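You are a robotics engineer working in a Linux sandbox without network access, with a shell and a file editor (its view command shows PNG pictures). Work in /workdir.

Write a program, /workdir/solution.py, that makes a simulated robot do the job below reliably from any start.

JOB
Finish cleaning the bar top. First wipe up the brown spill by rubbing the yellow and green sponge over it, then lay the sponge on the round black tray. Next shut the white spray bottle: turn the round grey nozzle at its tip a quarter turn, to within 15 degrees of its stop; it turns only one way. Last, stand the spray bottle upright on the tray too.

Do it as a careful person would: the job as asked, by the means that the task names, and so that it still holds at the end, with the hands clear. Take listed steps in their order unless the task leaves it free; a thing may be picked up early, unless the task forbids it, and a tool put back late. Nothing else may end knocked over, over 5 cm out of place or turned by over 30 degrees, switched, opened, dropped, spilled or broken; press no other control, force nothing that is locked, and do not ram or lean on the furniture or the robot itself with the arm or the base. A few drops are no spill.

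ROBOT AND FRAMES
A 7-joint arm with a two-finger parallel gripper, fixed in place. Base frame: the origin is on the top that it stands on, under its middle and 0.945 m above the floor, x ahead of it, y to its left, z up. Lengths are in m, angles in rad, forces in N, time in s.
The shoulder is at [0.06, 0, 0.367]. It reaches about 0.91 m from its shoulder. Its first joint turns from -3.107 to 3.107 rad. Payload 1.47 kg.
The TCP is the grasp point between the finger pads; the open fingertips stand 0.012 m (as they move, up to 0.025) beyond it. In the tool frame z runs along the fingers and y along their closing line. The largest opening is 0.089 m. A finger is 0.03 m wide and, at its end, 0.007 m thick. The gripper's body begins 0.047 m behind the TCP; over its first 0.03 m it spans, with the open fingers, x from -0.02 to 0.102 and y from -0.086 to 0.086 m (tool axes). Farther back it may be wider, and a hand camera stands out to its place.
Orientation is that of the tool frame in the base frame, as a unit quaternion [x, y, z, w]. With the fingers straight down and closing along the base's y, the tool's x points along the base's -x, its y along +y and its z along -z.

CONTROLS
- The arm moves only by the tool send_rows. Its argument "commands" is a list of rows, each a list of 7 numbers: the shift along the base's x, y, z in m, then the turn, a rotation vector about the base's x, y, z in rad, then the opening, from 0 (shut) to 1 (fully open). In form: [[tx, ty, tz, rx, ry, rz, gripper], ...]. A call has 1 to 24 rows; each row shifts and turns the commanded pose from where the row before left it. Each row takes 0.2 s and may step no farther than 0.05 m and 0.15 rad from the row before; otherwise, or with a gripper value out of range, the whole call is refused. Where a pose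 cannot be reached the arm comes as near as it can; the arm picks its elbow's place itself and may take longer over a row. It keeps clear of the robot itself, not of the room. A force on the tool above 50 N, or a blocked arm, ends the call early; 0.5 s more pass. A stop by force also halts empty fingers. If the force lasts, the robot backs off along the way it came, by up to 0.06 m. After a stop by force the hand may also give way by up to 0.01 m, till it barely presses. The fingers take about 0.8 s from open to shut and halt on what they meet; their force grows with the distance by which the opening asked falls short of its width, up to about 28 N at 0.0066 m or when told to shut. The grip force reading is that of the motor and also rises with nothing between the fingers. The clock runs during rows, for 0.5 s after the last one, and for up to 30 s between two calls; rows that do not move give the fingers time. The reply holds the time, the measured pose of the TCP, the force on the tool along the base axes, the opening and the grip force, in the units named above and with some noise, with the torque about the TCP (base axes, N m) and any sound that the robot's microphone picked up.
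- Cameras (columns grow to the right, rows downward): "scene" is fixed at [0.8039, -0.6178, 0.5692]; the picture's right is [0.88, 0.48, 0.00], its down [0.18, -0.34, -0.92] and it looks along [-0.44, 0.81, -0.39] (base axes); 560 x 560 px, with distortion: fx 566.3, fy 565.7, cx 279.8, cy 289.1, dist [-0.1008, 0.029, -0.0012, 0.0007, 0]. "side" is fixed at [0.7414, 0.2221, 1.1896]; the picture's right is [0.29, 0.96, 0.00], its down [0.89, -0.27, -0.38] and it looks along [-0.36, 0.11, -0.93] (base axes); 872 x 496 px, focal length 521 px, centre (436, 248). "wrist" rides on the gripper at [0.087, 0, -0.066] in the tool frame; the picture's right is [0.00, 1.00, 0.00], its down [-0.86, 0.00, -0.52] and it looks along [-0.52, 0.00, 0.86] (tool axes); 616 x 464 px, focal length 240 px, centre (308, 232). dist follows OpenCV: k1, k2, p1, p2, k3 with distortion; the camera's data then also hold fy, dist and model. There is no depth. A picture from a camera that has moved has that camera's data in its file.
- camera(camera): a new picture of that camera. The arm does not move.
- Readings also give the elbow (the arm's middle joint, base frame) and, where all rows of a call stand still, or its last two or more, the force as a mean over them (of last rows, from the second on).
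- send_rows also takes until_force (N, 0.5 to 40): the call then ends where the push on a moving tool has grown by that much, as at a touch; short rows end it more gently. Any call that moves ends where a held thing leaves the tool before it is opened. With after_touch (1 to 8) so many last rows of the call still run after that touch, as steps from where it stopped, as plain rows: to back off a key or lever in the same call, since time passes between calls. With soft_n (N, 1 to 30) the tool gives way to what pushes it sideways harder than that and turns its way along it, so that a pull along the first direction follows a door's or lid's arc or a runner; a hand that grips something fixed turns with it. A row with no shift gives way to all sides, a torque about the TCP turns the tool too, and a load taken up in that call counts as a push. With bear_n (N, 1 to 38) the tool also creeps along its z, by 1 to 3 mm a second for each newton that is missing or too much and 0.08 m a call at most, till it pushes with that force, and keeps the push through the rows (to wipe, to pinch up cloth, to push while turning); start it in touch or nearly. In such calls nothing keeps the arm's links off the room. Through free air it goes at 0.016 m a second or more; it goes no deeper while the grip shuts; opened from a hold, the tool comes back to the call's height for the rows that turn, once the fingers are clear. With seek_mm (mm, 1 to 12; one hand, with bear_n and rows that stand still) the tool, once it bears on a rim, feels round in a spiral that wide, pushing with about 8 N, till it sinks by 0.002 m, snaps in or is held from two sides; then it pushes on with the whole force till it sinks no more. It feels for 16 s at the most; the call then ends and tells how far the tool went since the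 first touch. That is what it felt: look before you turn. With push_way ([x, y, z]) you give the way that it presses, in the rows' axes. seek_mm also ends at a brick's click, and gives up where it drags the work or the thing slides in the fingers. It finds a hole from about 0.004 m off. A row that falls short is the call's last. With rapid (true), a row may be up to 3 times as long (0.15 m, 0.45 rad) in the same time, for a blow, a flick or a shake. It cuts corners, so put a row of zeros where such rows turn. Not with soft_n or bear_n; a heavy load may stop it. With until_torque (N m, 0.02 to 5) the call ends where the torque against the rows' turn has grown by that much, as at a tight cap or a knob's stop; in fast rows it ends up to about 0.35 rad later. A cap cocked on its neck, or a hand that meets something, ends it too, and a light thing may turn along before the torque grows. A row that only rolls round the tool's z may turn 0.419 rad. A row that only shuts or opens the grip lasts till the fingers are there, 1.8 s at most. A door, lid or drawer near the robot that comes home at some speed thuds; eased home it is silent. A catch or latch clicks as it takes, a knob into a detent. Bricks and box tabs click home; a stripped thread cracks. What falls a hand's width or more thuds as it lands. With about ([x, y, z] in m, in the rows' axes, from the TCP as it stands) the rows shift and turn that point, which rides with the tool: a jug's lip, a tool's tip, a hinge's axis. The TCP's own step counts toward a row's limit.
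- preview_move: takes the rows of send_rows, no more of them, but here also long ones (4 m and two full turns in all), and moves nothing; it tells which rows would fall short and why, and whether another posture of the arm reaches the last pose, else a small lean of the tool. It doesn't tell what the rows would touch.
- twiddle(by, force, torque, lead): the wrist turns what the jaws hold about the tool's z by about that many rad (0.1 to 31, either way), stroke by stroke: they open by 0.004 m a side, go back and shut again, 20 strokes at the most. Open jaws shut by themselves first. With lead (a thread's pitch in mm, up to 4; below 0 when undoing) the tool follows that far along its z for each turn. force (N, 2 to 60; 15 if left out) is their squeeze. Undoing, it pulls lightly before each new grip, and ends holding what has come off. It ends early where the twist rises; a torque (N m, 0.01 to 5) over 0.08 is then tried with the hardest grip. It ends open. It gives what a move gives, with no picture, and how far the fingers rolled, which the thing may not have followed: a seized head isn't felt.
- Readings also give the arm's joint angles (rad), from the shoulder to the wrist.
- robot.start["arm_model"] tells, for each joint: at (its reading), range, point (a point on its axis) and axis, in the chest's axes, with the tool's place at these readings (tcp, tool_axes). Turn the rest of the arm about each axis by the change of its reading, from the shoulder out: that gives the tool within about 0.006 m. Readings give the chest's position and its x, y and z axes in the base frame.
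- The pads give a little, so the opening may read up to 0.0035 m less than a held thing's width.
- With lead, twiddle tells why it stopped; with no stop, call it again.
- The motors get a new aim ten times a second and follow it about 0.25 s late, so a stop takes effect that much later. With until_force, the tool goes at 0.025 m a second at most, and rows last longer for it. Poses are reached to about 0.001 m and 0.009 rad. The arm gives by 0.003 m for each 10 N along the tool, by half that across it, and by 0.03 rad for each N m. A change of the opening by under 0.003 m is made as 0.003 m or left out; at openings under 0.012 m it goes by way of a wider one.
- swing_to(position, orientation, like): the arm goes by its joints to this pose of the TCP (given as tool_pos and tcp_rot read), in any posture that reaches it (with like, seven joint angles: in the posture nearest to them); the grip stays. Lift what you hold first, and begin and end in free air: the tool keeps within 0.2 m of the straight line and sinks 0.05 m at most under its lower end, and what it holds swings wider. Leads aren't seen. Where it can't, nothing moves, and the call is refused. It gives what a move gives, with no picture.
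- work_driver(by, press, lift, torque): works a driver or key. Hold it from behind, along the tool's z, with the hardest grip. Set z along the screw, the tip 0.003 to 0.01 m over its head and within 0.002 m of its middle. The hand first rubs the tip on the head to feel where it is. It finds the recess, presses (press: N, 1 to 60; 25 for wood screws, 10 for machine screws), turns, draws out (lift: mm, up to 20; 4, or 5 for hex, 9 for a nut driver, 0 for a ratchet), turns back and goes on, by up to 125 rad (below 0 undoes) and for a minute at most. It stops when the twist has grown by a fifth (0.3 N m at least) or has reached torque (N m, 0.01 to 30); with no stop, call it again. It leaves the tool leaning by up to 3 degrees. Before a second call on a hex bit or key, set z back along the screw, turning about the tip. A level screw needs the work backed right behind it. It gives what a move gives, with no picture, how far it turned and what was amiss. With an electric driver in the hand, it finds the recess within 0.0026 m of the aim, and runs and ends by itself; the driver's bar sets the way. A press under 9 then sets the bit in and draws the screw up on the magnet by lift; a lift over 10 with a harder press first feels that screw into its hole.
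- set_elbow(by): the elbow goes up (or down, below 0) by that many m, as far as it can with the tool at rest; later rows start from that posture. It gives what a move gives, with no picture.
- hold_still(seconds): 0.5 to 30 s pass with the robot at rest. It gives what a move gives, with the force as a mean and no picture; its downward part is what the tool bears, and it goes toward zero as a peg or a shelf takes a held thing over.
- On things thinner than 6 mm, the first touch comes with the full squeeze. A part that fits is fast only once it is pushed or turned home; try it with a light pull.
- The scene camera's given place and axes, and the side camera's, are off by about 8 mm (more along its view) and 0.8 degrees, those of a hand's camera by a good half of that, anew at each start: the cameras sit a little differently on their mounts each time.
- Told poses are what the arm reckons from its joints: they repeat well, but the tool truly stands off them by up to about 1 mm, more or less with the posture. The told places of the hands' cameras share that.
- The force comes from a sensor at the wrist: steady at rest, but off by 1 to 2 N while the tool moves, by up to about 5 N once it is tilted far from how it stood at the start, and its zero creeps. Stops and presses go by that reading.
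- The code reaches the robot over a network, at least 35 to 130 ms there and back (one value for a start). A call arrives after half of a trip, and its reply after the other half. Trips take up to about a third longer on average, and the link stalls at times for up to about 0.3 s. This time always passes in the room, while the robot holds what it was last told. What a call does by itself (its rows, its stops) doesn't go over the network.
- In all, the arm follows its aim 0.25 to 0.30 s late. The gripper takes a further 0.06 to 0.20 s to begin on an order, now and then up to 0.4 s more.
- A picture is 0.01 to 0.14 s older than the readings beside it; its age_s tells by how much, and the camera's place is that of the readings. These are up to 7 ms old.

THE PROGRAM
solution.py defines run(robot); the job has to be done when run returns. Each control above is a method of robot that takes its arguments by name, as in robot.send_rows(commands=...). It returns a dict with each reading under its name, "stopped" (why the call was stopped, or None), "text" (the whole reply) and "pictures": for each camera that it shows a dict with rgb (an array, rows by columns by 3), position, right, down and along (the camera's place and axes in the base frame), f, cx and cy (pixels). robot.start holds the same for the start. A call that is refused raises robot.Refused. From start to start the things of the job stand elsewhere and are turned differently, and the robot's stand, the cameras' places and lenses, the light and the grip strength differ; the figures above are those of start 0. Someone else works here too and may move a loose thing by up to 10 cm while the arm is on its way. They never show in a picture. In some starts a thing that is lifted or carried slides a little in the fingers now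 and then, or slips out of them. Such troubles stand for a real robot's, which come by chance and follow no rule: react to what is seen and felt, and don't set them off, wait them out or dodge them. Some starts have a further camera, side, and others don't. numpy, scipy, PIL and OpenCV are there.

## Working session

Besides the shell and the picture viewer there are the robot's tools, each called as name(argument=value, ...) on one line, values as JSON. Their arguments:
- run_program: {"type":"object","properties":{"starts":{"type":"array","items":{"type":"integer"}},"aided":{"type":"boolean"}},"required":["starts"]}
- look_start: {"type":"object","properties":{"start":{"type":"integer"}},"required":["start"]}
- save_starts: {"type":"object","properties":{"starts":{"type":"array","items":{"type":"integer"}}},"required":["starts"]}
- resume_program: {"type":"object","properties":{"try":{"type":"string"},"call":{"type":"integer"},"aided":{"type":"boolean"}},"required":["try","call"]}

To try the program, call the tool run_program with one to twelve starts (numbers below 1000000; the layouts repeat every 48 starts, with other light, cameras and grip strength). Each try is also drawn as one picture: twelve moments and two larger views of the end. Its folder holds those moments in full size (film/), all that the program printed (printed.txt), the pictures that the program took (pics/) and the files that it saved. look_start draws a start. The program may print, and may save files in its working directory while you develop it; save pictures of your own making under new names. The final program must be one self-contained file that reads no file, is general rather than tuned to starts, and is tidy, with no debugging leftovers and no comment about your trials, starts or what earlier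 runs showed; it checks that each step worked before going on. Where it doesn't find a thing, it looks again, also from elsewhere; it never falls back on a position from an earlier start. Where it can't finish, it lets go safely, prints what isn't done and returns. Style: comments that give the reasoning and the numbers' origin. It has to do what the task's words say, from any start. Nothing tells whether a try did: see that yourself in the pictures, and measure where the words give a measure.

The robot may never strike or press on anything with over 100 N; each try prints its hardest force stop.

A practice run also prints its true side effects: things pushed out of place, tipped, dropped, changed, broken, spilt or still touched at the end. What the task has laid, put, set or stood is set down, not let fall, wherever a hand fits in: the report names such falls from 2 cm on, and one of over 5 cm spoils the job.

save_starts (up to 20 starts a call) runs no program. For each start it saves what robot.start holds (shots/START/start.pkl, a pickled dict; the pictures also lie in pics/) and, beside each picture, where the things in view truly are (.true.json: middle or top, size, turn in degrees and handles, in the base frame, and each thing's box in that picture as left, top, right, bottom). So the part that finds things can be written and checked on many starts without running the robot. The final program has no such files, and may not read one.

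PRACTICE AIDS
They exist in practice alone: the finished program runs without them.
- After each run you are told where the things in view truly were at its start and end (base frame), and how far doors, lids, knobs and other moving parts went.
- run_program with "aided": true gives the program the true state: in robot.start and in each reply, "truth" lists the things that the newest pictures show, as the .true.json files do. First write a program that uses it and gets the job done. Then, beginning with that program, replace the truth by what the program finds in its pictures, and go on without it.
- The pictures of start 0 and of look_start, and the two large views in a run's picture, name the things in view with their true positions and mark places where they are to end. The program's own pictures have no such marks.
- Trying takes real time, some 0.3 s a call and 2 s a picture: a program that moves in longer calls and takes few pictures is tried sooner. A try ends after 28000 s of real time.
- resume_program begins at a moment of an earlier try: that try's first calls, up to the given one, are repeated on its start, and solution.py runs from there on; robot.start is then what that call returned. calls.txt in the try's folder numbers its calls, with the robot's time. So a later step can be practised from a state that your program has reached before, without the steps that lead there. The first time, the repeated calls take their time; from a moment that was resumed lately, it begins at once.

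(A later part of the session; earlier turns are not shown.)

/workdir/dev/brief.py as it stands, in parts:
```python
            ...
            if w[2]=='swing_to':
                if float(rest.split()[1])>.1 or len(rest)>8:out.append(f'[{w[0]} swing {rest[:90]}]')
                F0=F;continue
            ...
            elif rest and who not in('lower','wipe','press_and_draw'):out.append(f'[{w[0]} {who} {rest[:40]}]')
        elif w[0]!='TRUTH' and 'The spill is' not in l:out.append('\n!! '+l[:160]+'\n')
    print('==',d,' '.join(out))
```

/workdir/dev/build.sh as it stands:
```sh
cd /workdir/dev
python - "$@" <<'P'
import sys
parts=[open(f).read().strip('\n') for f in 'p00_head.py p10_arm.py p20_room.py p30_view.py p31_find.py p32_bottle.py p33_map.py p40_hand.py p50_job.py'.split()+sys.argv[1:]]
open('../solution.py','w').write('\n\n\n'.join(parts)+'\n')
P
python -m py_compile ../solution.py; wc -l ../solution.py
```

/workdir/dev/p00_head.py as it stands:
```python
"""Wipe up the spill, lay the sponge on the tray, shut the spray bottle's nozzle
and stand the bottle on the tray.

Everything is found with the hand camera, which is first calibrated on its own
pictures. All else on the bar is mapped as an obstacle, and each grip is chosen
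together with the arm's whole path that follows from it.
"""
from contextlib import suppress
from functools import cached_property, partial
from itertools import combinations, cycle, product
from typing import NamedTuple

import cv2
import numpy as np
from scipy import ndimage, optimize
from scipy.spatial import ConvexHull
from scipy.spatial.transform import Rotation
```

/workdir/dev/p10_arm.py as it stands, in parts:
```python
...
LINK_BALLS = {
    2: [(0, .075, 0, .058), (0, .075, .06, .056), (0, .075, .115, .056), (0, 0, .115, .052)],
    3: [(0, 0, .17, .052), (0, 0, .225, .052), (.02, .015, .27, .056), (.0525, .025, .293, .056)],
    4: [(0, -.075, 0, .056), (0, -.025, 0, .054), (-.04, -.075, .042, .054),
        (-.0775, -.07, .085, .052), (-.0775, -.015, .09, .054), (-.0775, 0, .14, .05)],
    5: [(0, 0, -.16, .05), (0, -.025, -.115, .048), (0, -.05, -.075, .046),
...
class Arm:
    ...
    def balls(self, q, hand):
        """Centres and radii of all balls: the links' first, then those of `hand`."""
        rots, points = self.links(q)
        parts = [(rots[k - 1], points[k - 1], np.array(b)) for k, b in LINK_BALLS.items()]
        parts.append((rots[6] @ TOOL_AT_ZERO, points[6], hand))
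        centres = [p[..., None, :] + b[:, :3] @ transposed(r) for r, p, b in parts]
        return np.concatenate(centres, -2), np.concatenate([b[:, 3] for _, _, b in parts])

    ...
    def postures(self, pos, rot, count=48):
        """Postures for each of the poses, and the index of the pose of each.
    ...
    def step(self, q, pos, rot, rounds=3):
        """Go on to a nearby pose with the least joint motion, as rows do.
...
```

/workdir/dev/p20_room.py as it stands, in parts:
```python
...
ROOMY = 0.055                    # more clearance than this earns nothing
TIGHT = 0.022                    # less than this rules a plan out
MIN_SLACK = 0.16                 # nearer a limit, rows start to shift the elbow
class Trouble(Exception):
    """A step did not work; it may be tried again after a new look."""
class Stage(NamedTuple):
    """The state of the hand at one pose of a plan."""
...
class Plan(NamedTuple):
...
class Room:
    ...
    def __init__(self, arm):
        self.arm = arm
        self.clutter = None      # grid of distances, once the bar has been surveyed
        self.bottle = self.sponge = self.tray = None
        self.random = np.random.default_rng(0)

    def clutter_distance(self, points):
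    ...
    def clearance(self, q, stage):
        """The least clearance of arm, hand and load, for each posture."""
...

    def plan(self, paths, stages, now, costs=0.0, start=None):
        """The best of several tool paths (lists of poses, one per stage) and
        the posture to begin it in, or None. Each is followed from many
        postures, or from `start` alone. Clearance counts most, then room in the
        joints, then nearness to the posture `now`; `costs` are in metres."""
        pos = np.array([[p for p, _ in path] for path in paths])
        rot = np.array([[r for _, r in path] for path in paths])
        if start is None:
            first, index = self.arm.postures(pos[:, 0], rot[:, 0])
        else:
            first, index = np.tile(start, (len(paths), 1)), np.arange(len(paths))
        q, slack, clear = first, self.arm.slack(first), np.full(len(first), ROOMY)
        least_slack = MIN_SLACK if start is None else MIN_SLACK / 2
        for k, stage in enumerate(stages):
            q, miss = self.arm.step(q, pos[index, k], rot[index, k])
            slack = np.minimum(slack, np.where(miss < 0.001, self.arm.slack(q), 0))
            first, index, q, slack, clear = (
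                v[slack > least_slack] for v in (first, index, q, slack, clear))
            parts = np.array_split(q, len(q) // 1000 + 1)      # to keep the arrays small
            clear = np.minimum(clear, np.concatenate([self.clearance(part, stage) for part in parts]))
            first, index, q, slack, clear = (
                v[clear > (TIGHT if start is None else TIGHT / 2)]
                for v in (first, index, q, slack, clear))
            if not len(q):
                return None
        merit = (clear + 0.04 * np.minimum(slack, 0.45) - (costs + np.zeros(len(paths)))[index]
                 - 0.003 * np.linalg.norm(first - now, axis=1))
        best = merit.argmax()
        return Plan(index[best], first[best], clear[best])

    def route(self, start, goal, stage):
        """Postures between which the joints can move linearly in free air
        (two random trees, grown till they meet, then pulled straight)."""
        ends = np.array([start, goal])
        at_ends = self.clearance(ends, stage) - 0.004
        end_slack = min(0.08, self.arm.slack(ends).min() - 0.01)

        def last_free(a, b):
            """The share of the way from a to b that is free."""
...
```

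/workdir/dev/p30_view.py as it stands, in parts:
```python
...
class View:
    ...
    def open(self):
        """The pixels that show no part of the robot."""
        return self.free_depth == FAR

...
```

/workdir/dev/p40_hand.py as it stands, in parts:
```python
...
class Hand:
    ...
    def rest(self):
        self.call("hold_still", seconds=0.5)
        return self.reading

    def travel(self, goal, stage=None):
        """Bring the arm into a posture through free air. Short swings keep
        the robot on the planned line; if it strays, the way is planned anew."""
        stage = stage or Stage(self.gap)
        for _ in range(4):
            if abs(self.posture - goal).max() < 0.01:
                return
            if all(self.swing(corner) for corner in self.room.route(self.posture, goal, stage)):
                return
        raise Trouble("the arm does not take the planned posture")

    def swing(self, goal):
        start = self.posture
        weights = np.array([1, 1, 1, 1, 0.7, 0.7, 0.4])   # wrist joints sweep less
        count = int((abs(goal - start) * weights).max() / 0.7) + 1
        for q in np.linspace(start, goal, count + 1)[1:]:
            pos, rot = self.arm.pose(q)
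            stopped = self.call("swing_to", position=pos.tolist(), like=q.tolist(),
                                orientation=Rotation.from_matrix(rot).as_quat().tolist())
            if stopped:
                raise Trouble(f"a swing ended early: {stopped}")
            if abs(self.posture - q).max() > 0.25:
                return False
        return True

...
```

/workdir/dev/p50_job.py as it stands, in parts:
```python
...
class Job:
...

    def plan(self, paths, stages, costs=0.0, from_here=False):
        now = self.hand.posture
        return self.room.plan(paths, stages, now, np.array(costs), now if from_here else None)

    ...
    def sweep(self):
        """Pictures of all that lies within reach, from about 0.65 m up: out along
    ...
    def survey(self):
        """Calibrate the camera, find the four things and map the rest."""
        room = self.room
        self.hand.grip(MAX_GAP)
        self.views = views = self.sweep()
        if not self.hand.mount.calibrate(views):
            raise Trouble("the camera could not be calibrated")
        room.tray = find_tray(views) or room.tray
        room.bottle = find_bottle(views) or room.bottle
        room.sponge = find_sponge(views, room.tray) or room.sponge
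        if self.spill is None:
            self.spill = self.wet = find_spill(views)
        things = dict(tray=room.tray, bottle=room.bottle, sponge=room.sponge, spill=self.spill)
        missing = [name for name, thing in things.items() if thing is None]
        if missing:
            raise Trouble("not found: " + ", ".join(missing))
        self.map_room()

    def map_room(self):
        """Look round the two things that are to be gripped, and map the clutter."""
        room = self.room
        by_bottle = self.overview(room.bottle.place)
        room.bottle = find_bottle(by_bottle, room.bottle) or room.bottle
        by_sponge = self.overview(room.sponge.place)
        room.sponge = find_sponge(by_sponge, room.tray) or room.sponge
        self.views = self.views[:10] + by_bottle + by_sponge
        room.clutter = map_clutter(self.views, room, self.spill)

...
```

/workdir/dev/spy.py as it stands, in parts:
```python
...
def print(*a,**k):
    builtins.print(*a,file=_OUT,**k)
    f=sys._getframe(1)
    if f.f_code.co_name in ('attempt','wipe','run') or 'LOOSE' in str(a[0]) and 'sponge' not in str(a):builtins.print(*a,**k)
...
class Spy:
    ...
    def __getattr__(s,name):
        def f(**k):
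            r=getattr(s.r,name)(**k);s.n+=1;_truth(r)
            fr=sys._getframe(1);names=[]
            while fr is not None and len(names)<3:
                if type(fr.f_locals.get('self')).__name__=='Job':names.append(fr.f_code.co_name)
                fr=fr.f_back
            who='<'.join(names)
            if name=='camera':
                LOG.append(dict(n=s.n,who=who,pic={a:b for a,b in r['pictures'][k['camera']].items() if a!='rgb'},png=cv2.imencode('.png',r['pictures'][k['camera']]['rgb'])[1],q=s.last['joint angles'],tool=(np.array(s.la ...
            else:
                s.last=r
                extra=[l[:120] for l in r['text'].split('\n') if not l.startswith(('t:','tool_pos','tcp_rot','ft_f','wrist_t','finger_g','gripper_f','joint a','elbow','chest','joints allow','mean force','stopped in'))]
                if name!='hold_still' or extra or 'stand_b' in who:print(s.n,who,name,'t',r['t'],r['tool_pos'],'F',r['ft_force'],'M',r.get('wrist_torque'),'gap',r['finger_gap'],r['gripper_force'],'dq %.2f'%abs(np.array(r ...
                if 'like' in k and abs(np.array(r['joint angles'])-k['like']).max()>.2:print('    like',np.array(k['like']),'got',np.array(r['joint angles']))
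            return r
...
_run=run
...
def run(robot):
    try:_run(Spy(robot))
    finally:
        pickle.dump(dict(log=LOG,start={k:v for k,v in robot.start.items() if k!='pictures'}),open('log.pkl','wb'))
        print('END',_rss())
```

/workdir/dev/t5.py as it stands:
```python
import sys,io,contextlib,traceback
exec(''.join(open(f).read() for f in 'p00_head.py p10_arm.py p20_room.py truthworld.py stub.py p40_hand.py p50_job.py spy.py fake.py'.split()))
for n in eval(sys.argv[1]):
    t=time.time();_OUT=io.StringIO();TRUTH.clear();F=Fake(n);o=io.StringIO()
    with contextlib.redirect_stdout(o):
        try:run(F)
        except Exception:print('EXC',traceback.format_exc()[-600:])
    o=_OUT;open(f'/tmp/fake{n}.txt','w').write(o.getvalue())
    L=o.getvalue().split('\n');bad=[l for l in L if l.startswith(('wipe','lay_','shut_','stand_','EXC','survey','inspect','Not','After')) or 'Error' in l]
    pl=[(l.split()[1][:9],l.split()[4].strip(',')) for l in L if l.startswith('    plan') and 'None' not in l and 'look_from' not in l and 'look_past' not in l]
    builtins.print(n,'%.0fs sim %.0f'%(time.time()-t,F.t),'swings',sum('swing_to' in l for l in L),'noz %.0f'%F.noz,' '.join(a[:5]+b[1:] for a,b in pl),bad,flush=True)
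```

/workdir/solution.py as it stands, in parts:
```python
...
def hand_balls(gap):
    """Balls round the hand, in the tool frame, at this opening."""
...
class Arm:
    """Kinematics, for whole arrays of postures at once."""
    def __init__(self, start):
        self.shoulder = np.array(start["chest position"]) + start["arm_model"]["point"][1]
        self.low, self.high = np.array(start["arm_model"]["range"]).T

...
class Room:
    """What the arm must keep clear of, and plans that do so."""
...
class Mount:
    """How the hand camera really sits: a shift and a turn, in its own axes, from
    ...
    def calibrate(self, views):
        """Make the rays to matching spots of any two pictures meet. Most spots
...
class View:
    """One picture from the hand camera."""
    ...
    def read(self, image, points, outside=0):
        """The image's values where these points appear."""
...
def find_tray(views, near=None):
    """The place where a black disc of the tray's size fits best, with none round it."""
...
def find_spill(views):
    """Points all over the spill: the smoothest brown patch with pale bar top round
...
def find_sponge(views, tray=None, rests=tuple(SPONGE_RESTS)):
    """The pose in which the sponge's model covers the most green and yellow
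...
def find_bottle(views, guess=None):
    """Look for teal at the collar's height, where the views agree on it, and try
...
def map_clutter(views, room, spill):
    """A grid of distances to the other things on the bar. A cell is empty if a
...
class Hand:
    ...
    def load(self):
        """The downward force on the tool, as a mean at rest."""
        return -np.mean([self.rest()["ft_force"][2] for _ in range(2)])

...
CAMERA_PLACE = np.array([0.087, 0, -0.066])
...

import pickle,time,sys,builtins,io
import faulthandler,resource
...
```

View /workdir/dev/v.png

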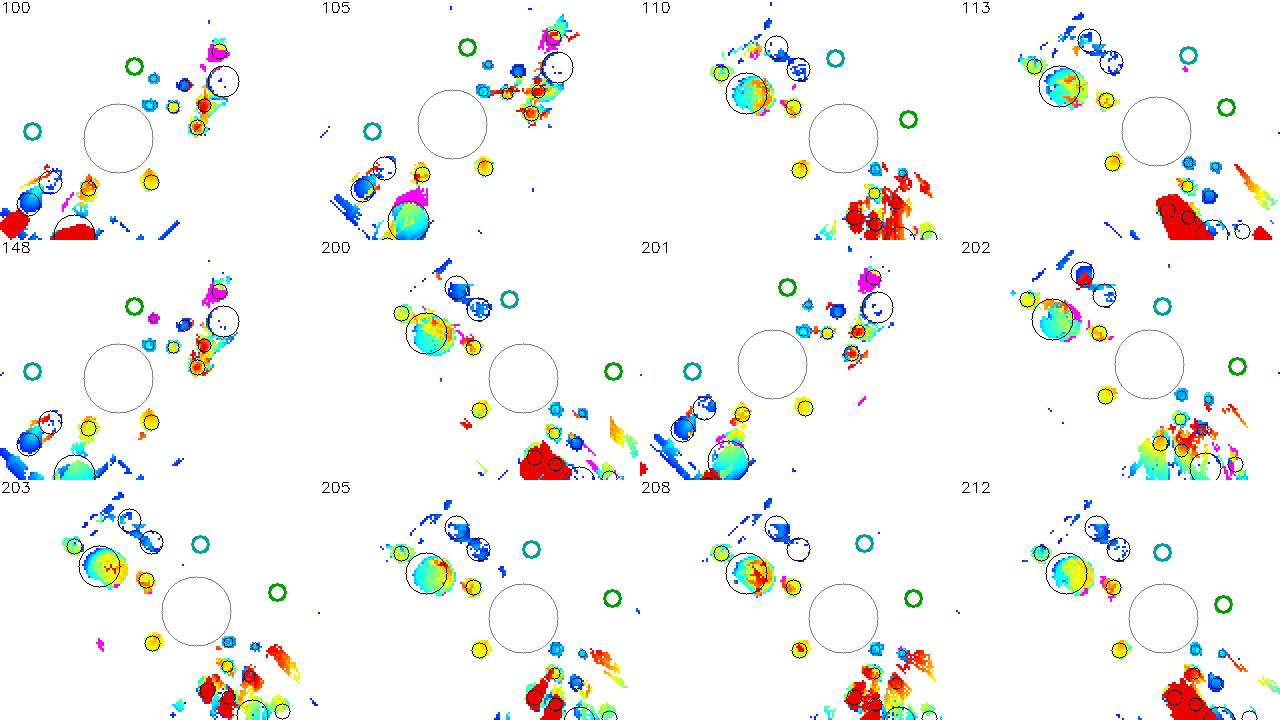

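```bash
cd /workdir && python - <<'E'
import re,glob,numpy as np
for f in sorted(glob.glob('runs/01[456]*/spy.txt')):
    o={}
    for l in open(f):
        m=re.match(r'\s+find_(\w+) \(array\(\[(.*?)\]\), (\S+),',l)
        if m:
            p=np.array([float(x) for x in m[2].split(',')]);L=o.setdefault(m[1],[])
            if not L or np.linalg.norm(p-L[-1])>.007:L.append(p)
    print(f[5:17],{k:[tuple(np.round(p[:2],3).tolist()) for p in v] for k,v in o.items() if len(v)>(1 if k=='tray' else 2)})
E
grep -n "plan stand" runs/016_start211/spy.txt; sed -n 208,219p runs/016_start211/spy.txt | cut -c1-120; grep -n "no free way" -B9 runs/015_start200/spy.txt | cut -c1-200;  grep "leave_neck\|lower<let_go<stand\|plan stand" runs/015_start201/spy.txt | cut -c1-170
```

```text
014_start110 {}
014_start113 {}
014_start148 {}
015_start200 {'sponge': [(0.603, 0.662), (0.594, 0.651), (0.569, 0.619), (0.529, 0.572), (0.706, 0.22)]}
015_start201 {'sponge': [(0.181, -0.067), (0.231, -0.165), (0.561, -0.07)]}
015_start202 {'sponge': [(0.576, 0.583), (0.535, 0.544), (0.634, 0.123)]}
015_start203 {}
015_start205 {'sponge': [(0.533, 0.656), (0.487, 0.557), (0.706, 0.204)]}
015_start208 {}
015_start212 {}
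016_start211 {'sponge': [(0.622, 0.627), (0.594, 0.602), (0.539, 0.535), (0.508, 0.516), (0.706, 0.195)]}
213:    plan stand_bottle 1848 (1542, 0.033, array([-1.856, -1.438,  1.899,  2.723,  2.165,  2.762, -2.805])) 3.2s
256:    plan stand_bottle 1848 (1231, 0.047, array([ 0.123,  1.216,  0.22 ,  1.13 ,  0.572,  2.188, -2.556])) 4.2s
165 look_from<study_bottle<stand_bottle swing_to t 242.4 [0.3174, 0.285, 0.3471] F [-0.2, 0.3, 0.1] M [-0.05, -0.04, 0.0
166 look_from<study_bottle<stand_bottle swing_to t 243.7 [0.2749, 0.2913, 0.3853] F [-0.2, 0.1, 0.2] M [0.01, 0.01, -0.0
167 look_from<study_bottle<stand_bottle hold_still t 244.8 [0.2751, 0.2914, 0.3852] F [-0.3, 0.2, 0.2] M [-0.01, -0.01, 
168 look_from<study_bottle<stand_bottle PIC 34 rss 527 peak 612
    find_bottle (array([0.331, 0.27 , 0.   ]), 299.8, 'flat')
    plan stand_bottle 1848 (1542, 0.033, array([-1.856, -1.438,  1.899,  2.723,  2.165,  2.762, -2.805])) 3.2s
169 stand_bottle<attempt send_rows t 251.6 [0.2751, 0.2914, 0.3851] F [0.0, 0.2, 0.1] M [-0.01, 0.02, -0.04] gap 0.0576 
170 stand_bottle<attempt swing_to t 254.3 [0.4383, 0.0307, 0.4018] F [-0.4, 0.5, 0.0] M [-0.08, -0.04, 0.02] gap 0.0576 
171 stand_bottle<attempt swing_to t 256.5 [0.3638, -0.2355, 0.4872] F [-0.2, 0.4, -0.1] M [-0.07, -0.04, 0.05] gap 0.057
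172 stand_bottle<attempt swing_to t 258.2 [0.2798, 0.046, 0.337] F [-0.4, 0.6, -0.1] M [-0.06, -0.03, 0.1] gap 0.0576 0.
173 stand_bottle<attempt swing_to t 260.6 [0.1512, 0.1744, 0.1945] F [0.0, 0.8, -0.2] M [-0.02, 0.01, 0.1] gap 0.0576 0.
stand_bottle: swing_to was refused: it found no way there; nothing moved
55-    plan plan_pickup 170 None 0.0s
56-    plan plan_pickup 170 None 0.1s
57-    plan plan_pickup 170 (87, 0.055, array([ 0.591,  1.158,  0.333,  1.065,  0.253,  0.725, -1.309])) 0.4s
58-    plan press_and_draw 120 None 0.0s
59-    plan press_and_draw 120 None 0.0s
60-    plan press_and_draw 120 None 0.1s
61-    plan press_and_draw 120 None 0.1s
62-    plan press_and_draw 120 (33, 0.032, array([-1.991, -1.37 ,  2.671,  1.002,  0.056,  0.022,  0.561])) 0.1s
63-57 press_and_draw<<genexpr><drag_sponge send_rows t 78.1 [0.358, 0.6694, 0.4527] F [0.0, -0.2, 0.1] M [0.02, 0.01, 0.02] gap 0.0252 0.1   
64:wipe: no free way for the arm
    plan stand_bottle 1848 (118, 0.055, array([-1.678,  1.451,  0.936,  1.892, -0.547, -0.883, -0.81 ])) 10.4s
180 lower<let_go<stand_bottle hold_still t 302.1 [0.5587, -0.2061, 0.237] F [0.1, -0.6, -7.7] M [0.0, 0.06, 0.07] gap 0.0308 28.5   
181 lower<let_go<stand_bottle hold_still t 303.2 [0.5587, -0.2061, 0.237] F [0.2, -0.6, -7.8] M [0.01, 0.05, 0.09] gap 0.0308 27.8   
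182 lower<let_go<stand_bottle send_rows t 307.8 [0.5589, -0.2061, 0.1988] F [0.3, -0.7, -3.6] M [-0.05, -0.03, 0.11] gap 0.0308 27.6  stopped in row 19: the force on the 
183 lower<let_go<stand_bottle hold_still t 308.9 [0.5589, -0.206, 0.1988] F [0.0, -0.5, -4.4] M [-0.06, -0.01, 0.06] gap 0.0308 27.3   
184 lower<let_go<stand_bottle hold_still t 309.9 [0.559, -0.206, 0.1988] F [0.2, -0.6, -4.7] M [-0.07, 0.0, 0.06] gap 0.0308 27.6   
185 leave_neck<let_go<stand_bottle send_rows t 311.9 [0.5586, -0.2067, 0.1971] F [-0.3, 0.9, 1.1] M [-0.01, 0.06, 0.09] gap 0.0392 0.1   
186 leave_neck<let_go<stand_bottle send_rows t 312.8 [0.5585, -0.2046, 0.1953] F [-0.5, 2.1, 4.0] M [0.11, 0.05, 0.09] gap 0.0395 1.5   
187 leave_neck<let_go<stand_bottle send_rows t 315.2 [0.5585, -0.2042, 0.1951] F [-0.2, -1.0, -1.9] M [0.09, 0.06, 0.1] gap 0.0455 0.3   
188 leave_neck<let_go<stand_bottle send_rows t 316.2 [0.5587, -0.2047, 0.1899] F [-0.6, 2.5, 5.4] M [0.17, 0.07, 0.11] gap 0.0458 1.3   
189 leave_neck<let_go<stand_bottle send_rows t 318.1 [0.5587, -0.2042, 0.1898] F [0.3, 0.8, 0.0] M [-0.02, 0.06, 0.09] gap 0.057 0.1   
190 leave_neck<let_go<stand_bottle send_rows t 318.9 [0.5588, -0.2071, 0.183] F [-0.2, 2.8, 4.8] M [0.19, 0.05, 0.07] gap 0.0581 2.1   
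191 leave_neck<let_go<stand_bottle send_rows t 320.9 [0.5293, -0.2118, 0.185] F [-0.1, 1.1, 0.7] M [0.02, 0.12, 0.1] gap 0.0581 0.6   
192 leave_neck<let_go<stand_bottle hold_still t 322.0 [0.5296, -0.212, 0.1851] F [-0.2, 0.8, 0.5] M [0.03, 0.09, 0.13] gap 0.0581 0.1   
193 leave_neck<let_go<stand_bottle hold_still t 323.1 [0.5296, -0.212, 0.1851] F [-0.2, 1.1, 0.4] M [0.02, 0.07, 0.09] gap 0.0581 1.0   
194 leave_neck<let_go<stand_bottle send_rows t 324.7 [0.4891, -0.2155, 0.1911] F [0.2, -0.5, 0.5] M [0.0, 0.08, 0.08] gap 0.0577 0.2   
```

```bash
cd /workdir/dev && cat > c36.py <<'E'
import json,glob,pickle,faulthandler,resource;faulthandler.enable()
src=open('/workdir/runs/015_start211/solution.py').read();exec(src[:src.index('import pickle,time')])
A=Arm(pickle.load(open('/workdir/runs/016_start211/log.pkl','rb'))['start']);M=Mount();V=[]
D=pickle.load(open('/workdir/runs/016_start211/log.pkl','rb'))['log'][0];p=D['pic'];own=D['tool'][1].T@np.column_stack([p[k] for k in('right','down','along')])
fs=sorted(glob.glob('/workdir/runs/015_start211/pics/*_wrist.png'))[1:];print(len(fs))
for f in fs[-14:]:
    j=json.load(open(f[:-3]+'json'));j=j.get('camera',j) if isinstance(j.get('camera'),dict) else j
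    R=np.column_stack([j[k] for k in('right','down','along')])@own.T;pos=np.array(j['position'])-R@CAMERA_PLACE;H=hand_balls(.089)
    V.append(View(dict(j,rgb=cv2.imread(f)[...,::-1].copy()),M,(pos,R),.089,(pos+H[:,:3]@R.T,H[:,3])))
print(M.calibrate(V[:10]));R=Room(A);R.tray=find_tray(V[:10]);R.bottle=find_bottle(V[:10]);R.sponge=find_sponge(V[:10],R.tray);sp=find_spill(V[:10])
print(find_bottle(V[10:12],R.bottle),find_sponge(V[12:],R.tray));R.clutter=map_clutter(V,R,sp);print('ok',resource.getrusage(0).ru_maxrss/1024)
E
OMP_NUM_THREADS=1 python c36.py 2>&1 | tail
```

```text
24
True
Thing(place=array([0.3303, 0.2693, 0.    ]), yaw=np.float64(5.217659356854781), rest='flat') Thing(place=array([0.62237195, 0.62676125, 0.        ]), yaw=np.float64(2.223458444190503), rest='flat')
ok 605.62109375
```

```bash
cd /workdir/dev && python - <<'E'
s=open('p20_room.py').read()
a=s.index("    def plan(self, paths");b=s.index("    def route(")
s=s[:a]+'''    def plan(self, paths, stages, now, costs=0.0, start=None):
        """The best of several tool paths (lists of poses, one per stage) and
        the posture to begin it in, or None. Each is followed from many
        postures, or from `start` alone. Clearance counts most, then room in the
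        joints, then nearness to the posture `now`; `costs` are in metres."""
        pos = np.array([[p for p, _ in path] for path in paths])
        rot = np.array([[r for _, r in path] for path in paths])
        costs = costs + np.zeros(len(paths))
        least_slack, least_clear = (MIN_SLACK, TIGHT) if start is None else (MIN_SLACK / 2, TIGHT / 2)
        best, most = None, -np.inf
        for some in np.array_split(np.argsort(costs), len(paths) // 20 + 1):    # to keep the arrays small
            if start is None:
                first, index = self.arm.postures(pos[some, 0], rot[some, 0])
                allowed = (abs(first[:, None] - self.barred).max(-1) > 0.6).all(1)
                first, index = first[allowed], some[index[allowed]]
            else:
                first, index = np.tile(start, (len(some), 1)), some
            q, slack, clear = first, self.arm.slack(first), np.full(len(first), ROOMY)
            for k, stage in enumerate(stages):
                q, miss = self.arm.step(q, pos[index, k], rot[index, k])
                slack = np.minimum(slack, np.where(miss < 0.001, self.arm.slack(q), 0))
                clear = np.minimum(clear, self.clearance(q, stage))
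                merit = (clear + 0.04 * np.minimum(slack, 0.45) - costs[index]
                         - 0.003 * np.linalg.norm(first - now, axis=1))
                # Merit can only fall along a path, so what is behind already is dropped.
                kept = (slack > least_slack) & (clear > least_clear) & (merit > most)
                first, index, q, slack, clear, merit = (v[kept] for v in (first, index, q, slack, clear, merit))
                if not len(q):
                    break
            else:
                k = merit.argmax()
                best, most = Plan(index[k], first[k], clear[k]), merit[k]
        return best

'''+s[b:]
s=s.replace("""        self.random = np.random.default_rng(0)
""","""        self.barred = np.zeros((0, 7))      # postures that the arm could not get into
        self.random = np.random.default_rng(0)
""")
open('p20_room.py','w').write(s)

s=open('p40_hand.py').read()
a=s.index("    def travel(");b=s.index("    def swing(")
s=s[:a]+'''    def travel(self, goal, stage=None):
        """Bring the arm into a posture through free air. Short swings keep
        the robot on the planned line; if it strays, the way is planned anew."""
        stage = stage or Stage(self.gap)
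        try:
            for _ in range(4):
                if (abs(self.posture - goal).max() < 0.01
                        or all(self.swing(corner) for corner in self.room.route(self.posture, goal, stage))):
                    return
            raise Trouble("the arm does not take the planned posture")
        except Trouble:
            self.room.barred = np.vstack([self.room.barred, goal])
            raise

'''+s[b:]
old='''            if abs(self.posture - q).max() > 0.25:
                return False
'''
new='''            # Joints in line may share a turn differently, so it is the links' places that count.
            there, here = (self.arm.balls(posture, hand_balls(self.gap))[0] for posture in (q, self.posture))
            if np.linalg.norm(there - here, axis=1)[len(LINK_BALLS[2]):].max() > 0.04:
                return False
'''
assert old in s;s=s.replace(old,new)
open('p40_hand.py','w').write(s)

s=open('p50_job.py').read()
old="""        self.views = views = self.sweep()
"""
new="""        self.views.clear()
        self.views = views = self.sweep()
"""
assert old in s;s=s.replace(old,new)
old="self.views = self.views[:10] + by_bottle + by_sponge\n"
new="self.views = self.views[:14] + by_bottle + by_sponge      # the first survey's all stay\n"
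assert old in s;s=s.replace(old,new)
open('p50_job.py','w').write(s)
s=open('spy.py').read()
s=s.replace("""'dq %.2f'%abs(np.array(r['joint angles'])-k['like']).max() if""","""'dq %.3f'%np.linalg.norm(JOB[0].arm.balls(np.array(r['joint angles']),hand_balls(.05))[0]-JOB[0].arm.balls(np.array(k['like']),hand_balls(.05))[0],axis=1)[4:].max() if""")
s=s.replace("    try:_run(Spy(robot))","    print('LIMITS',[resource.getrlimit(getattr(resource,'RLIMIT_'+n)) for n in ('AS','DATA','CPU')])\n    try:_run(Spy(robot))")
open('spy.py','w').write(s)
s=open('brief.py').read()
s=s.replace("float(rest.split()[1])>.1 or len(rest)>8","float(rest.split()[1])>.022 or len(rest)>9").replace("elif w[0]!='TRUTH' and","elif w[0]=='END':out.append('peak'+w[-1])\n        elif w[0] not in('TRUTH','LIMITS','like') and")
open('brief.py','w').write(s)
E
sh build.sh spy.py; OMP_NUM_THREADS=1 python t5.py '[0,8,9,19,40]'
```

```text
2039 ../solution.py
0 16s sim 199 swings 52 noz 0 plan_.031 carry.031 carry.036 turn_.053 stand.049 []
8 23s sim 226 swings 59 noz 0 plan_.055 press.029 plan_.055 press.022 plan_.055 carry.055 carry.036 turn_.055 stand.055 []
9 18s sim 211 swings 47 noz -0 plan_.035 plan_.055 press.027 plan_.055 carry.055 carry.036 turn_.055 turn_.055 stand.055 []
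19 18s sim 230 swings 61 noz 0 plan_.055 press.032 plan_.05 press.047 plan_.055 carry.055 carry.036 turn_.055 stand.032 []
40 18s sim 210 swings 52 noz 0 plan_.055 press.055 plan_.055 carry.055 carry.036 turn_.055 stand.023 []
```

```bash
cd /workdir/dev && python - <<'E'
s=open('p20_room.py').read()
old='''                allowed = (abs(first[:, None] - self.barred).max(-1) > 0.6).all(1)
                first, index = first[allowed], some[index[allowed]]
            else:
                first, index = np.tile(start, (len(some), 1)), some
'''
new='''                index = some[index]
            else:
                first, index = np.tile(start, (len(some), 1)), some
'''
assert old in s;s=s.replace(old,new)
old='''                merit = (clear + 0.04 * np.minimum(slack, 0.45) - costs[index]
                         - 0.003 * np.linalg.norm(first - now, axis=1))
'''
new='''                shunned = (abs(first[:, None] - self.shunned).max(-1) < 0.6).sum(1)
                merit = (clear + 0.04 * np.minimum(slack, 0.45) - costs[index]
                         - 0.003 * np.linalg.norm(first - now, axis=1) - 0.05 * shunned)
'''
assert old in s;s=s.replace(old,new)
s=s.replace("self.barred = np.zeros((0, 7))      #","self.shunned = np.zeros((0, 7))     #")
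open('p20_room.py','w').write(s)
s=open('p40_hand.py').read().replace('barred','shunned');open('p40_hand.py','w').write(s)
E
sh build.sh spy.py; OMP_NUM_THREADS=1 python t5.py '[8]'
```

```text
2039 ../solution.py
8 22s sim 226 swings 59 noz 0 plan_.055 press.029 plan_.055 press.022 plan_.055 carry.055 carry.036 turn_.055 stand.055 []
```

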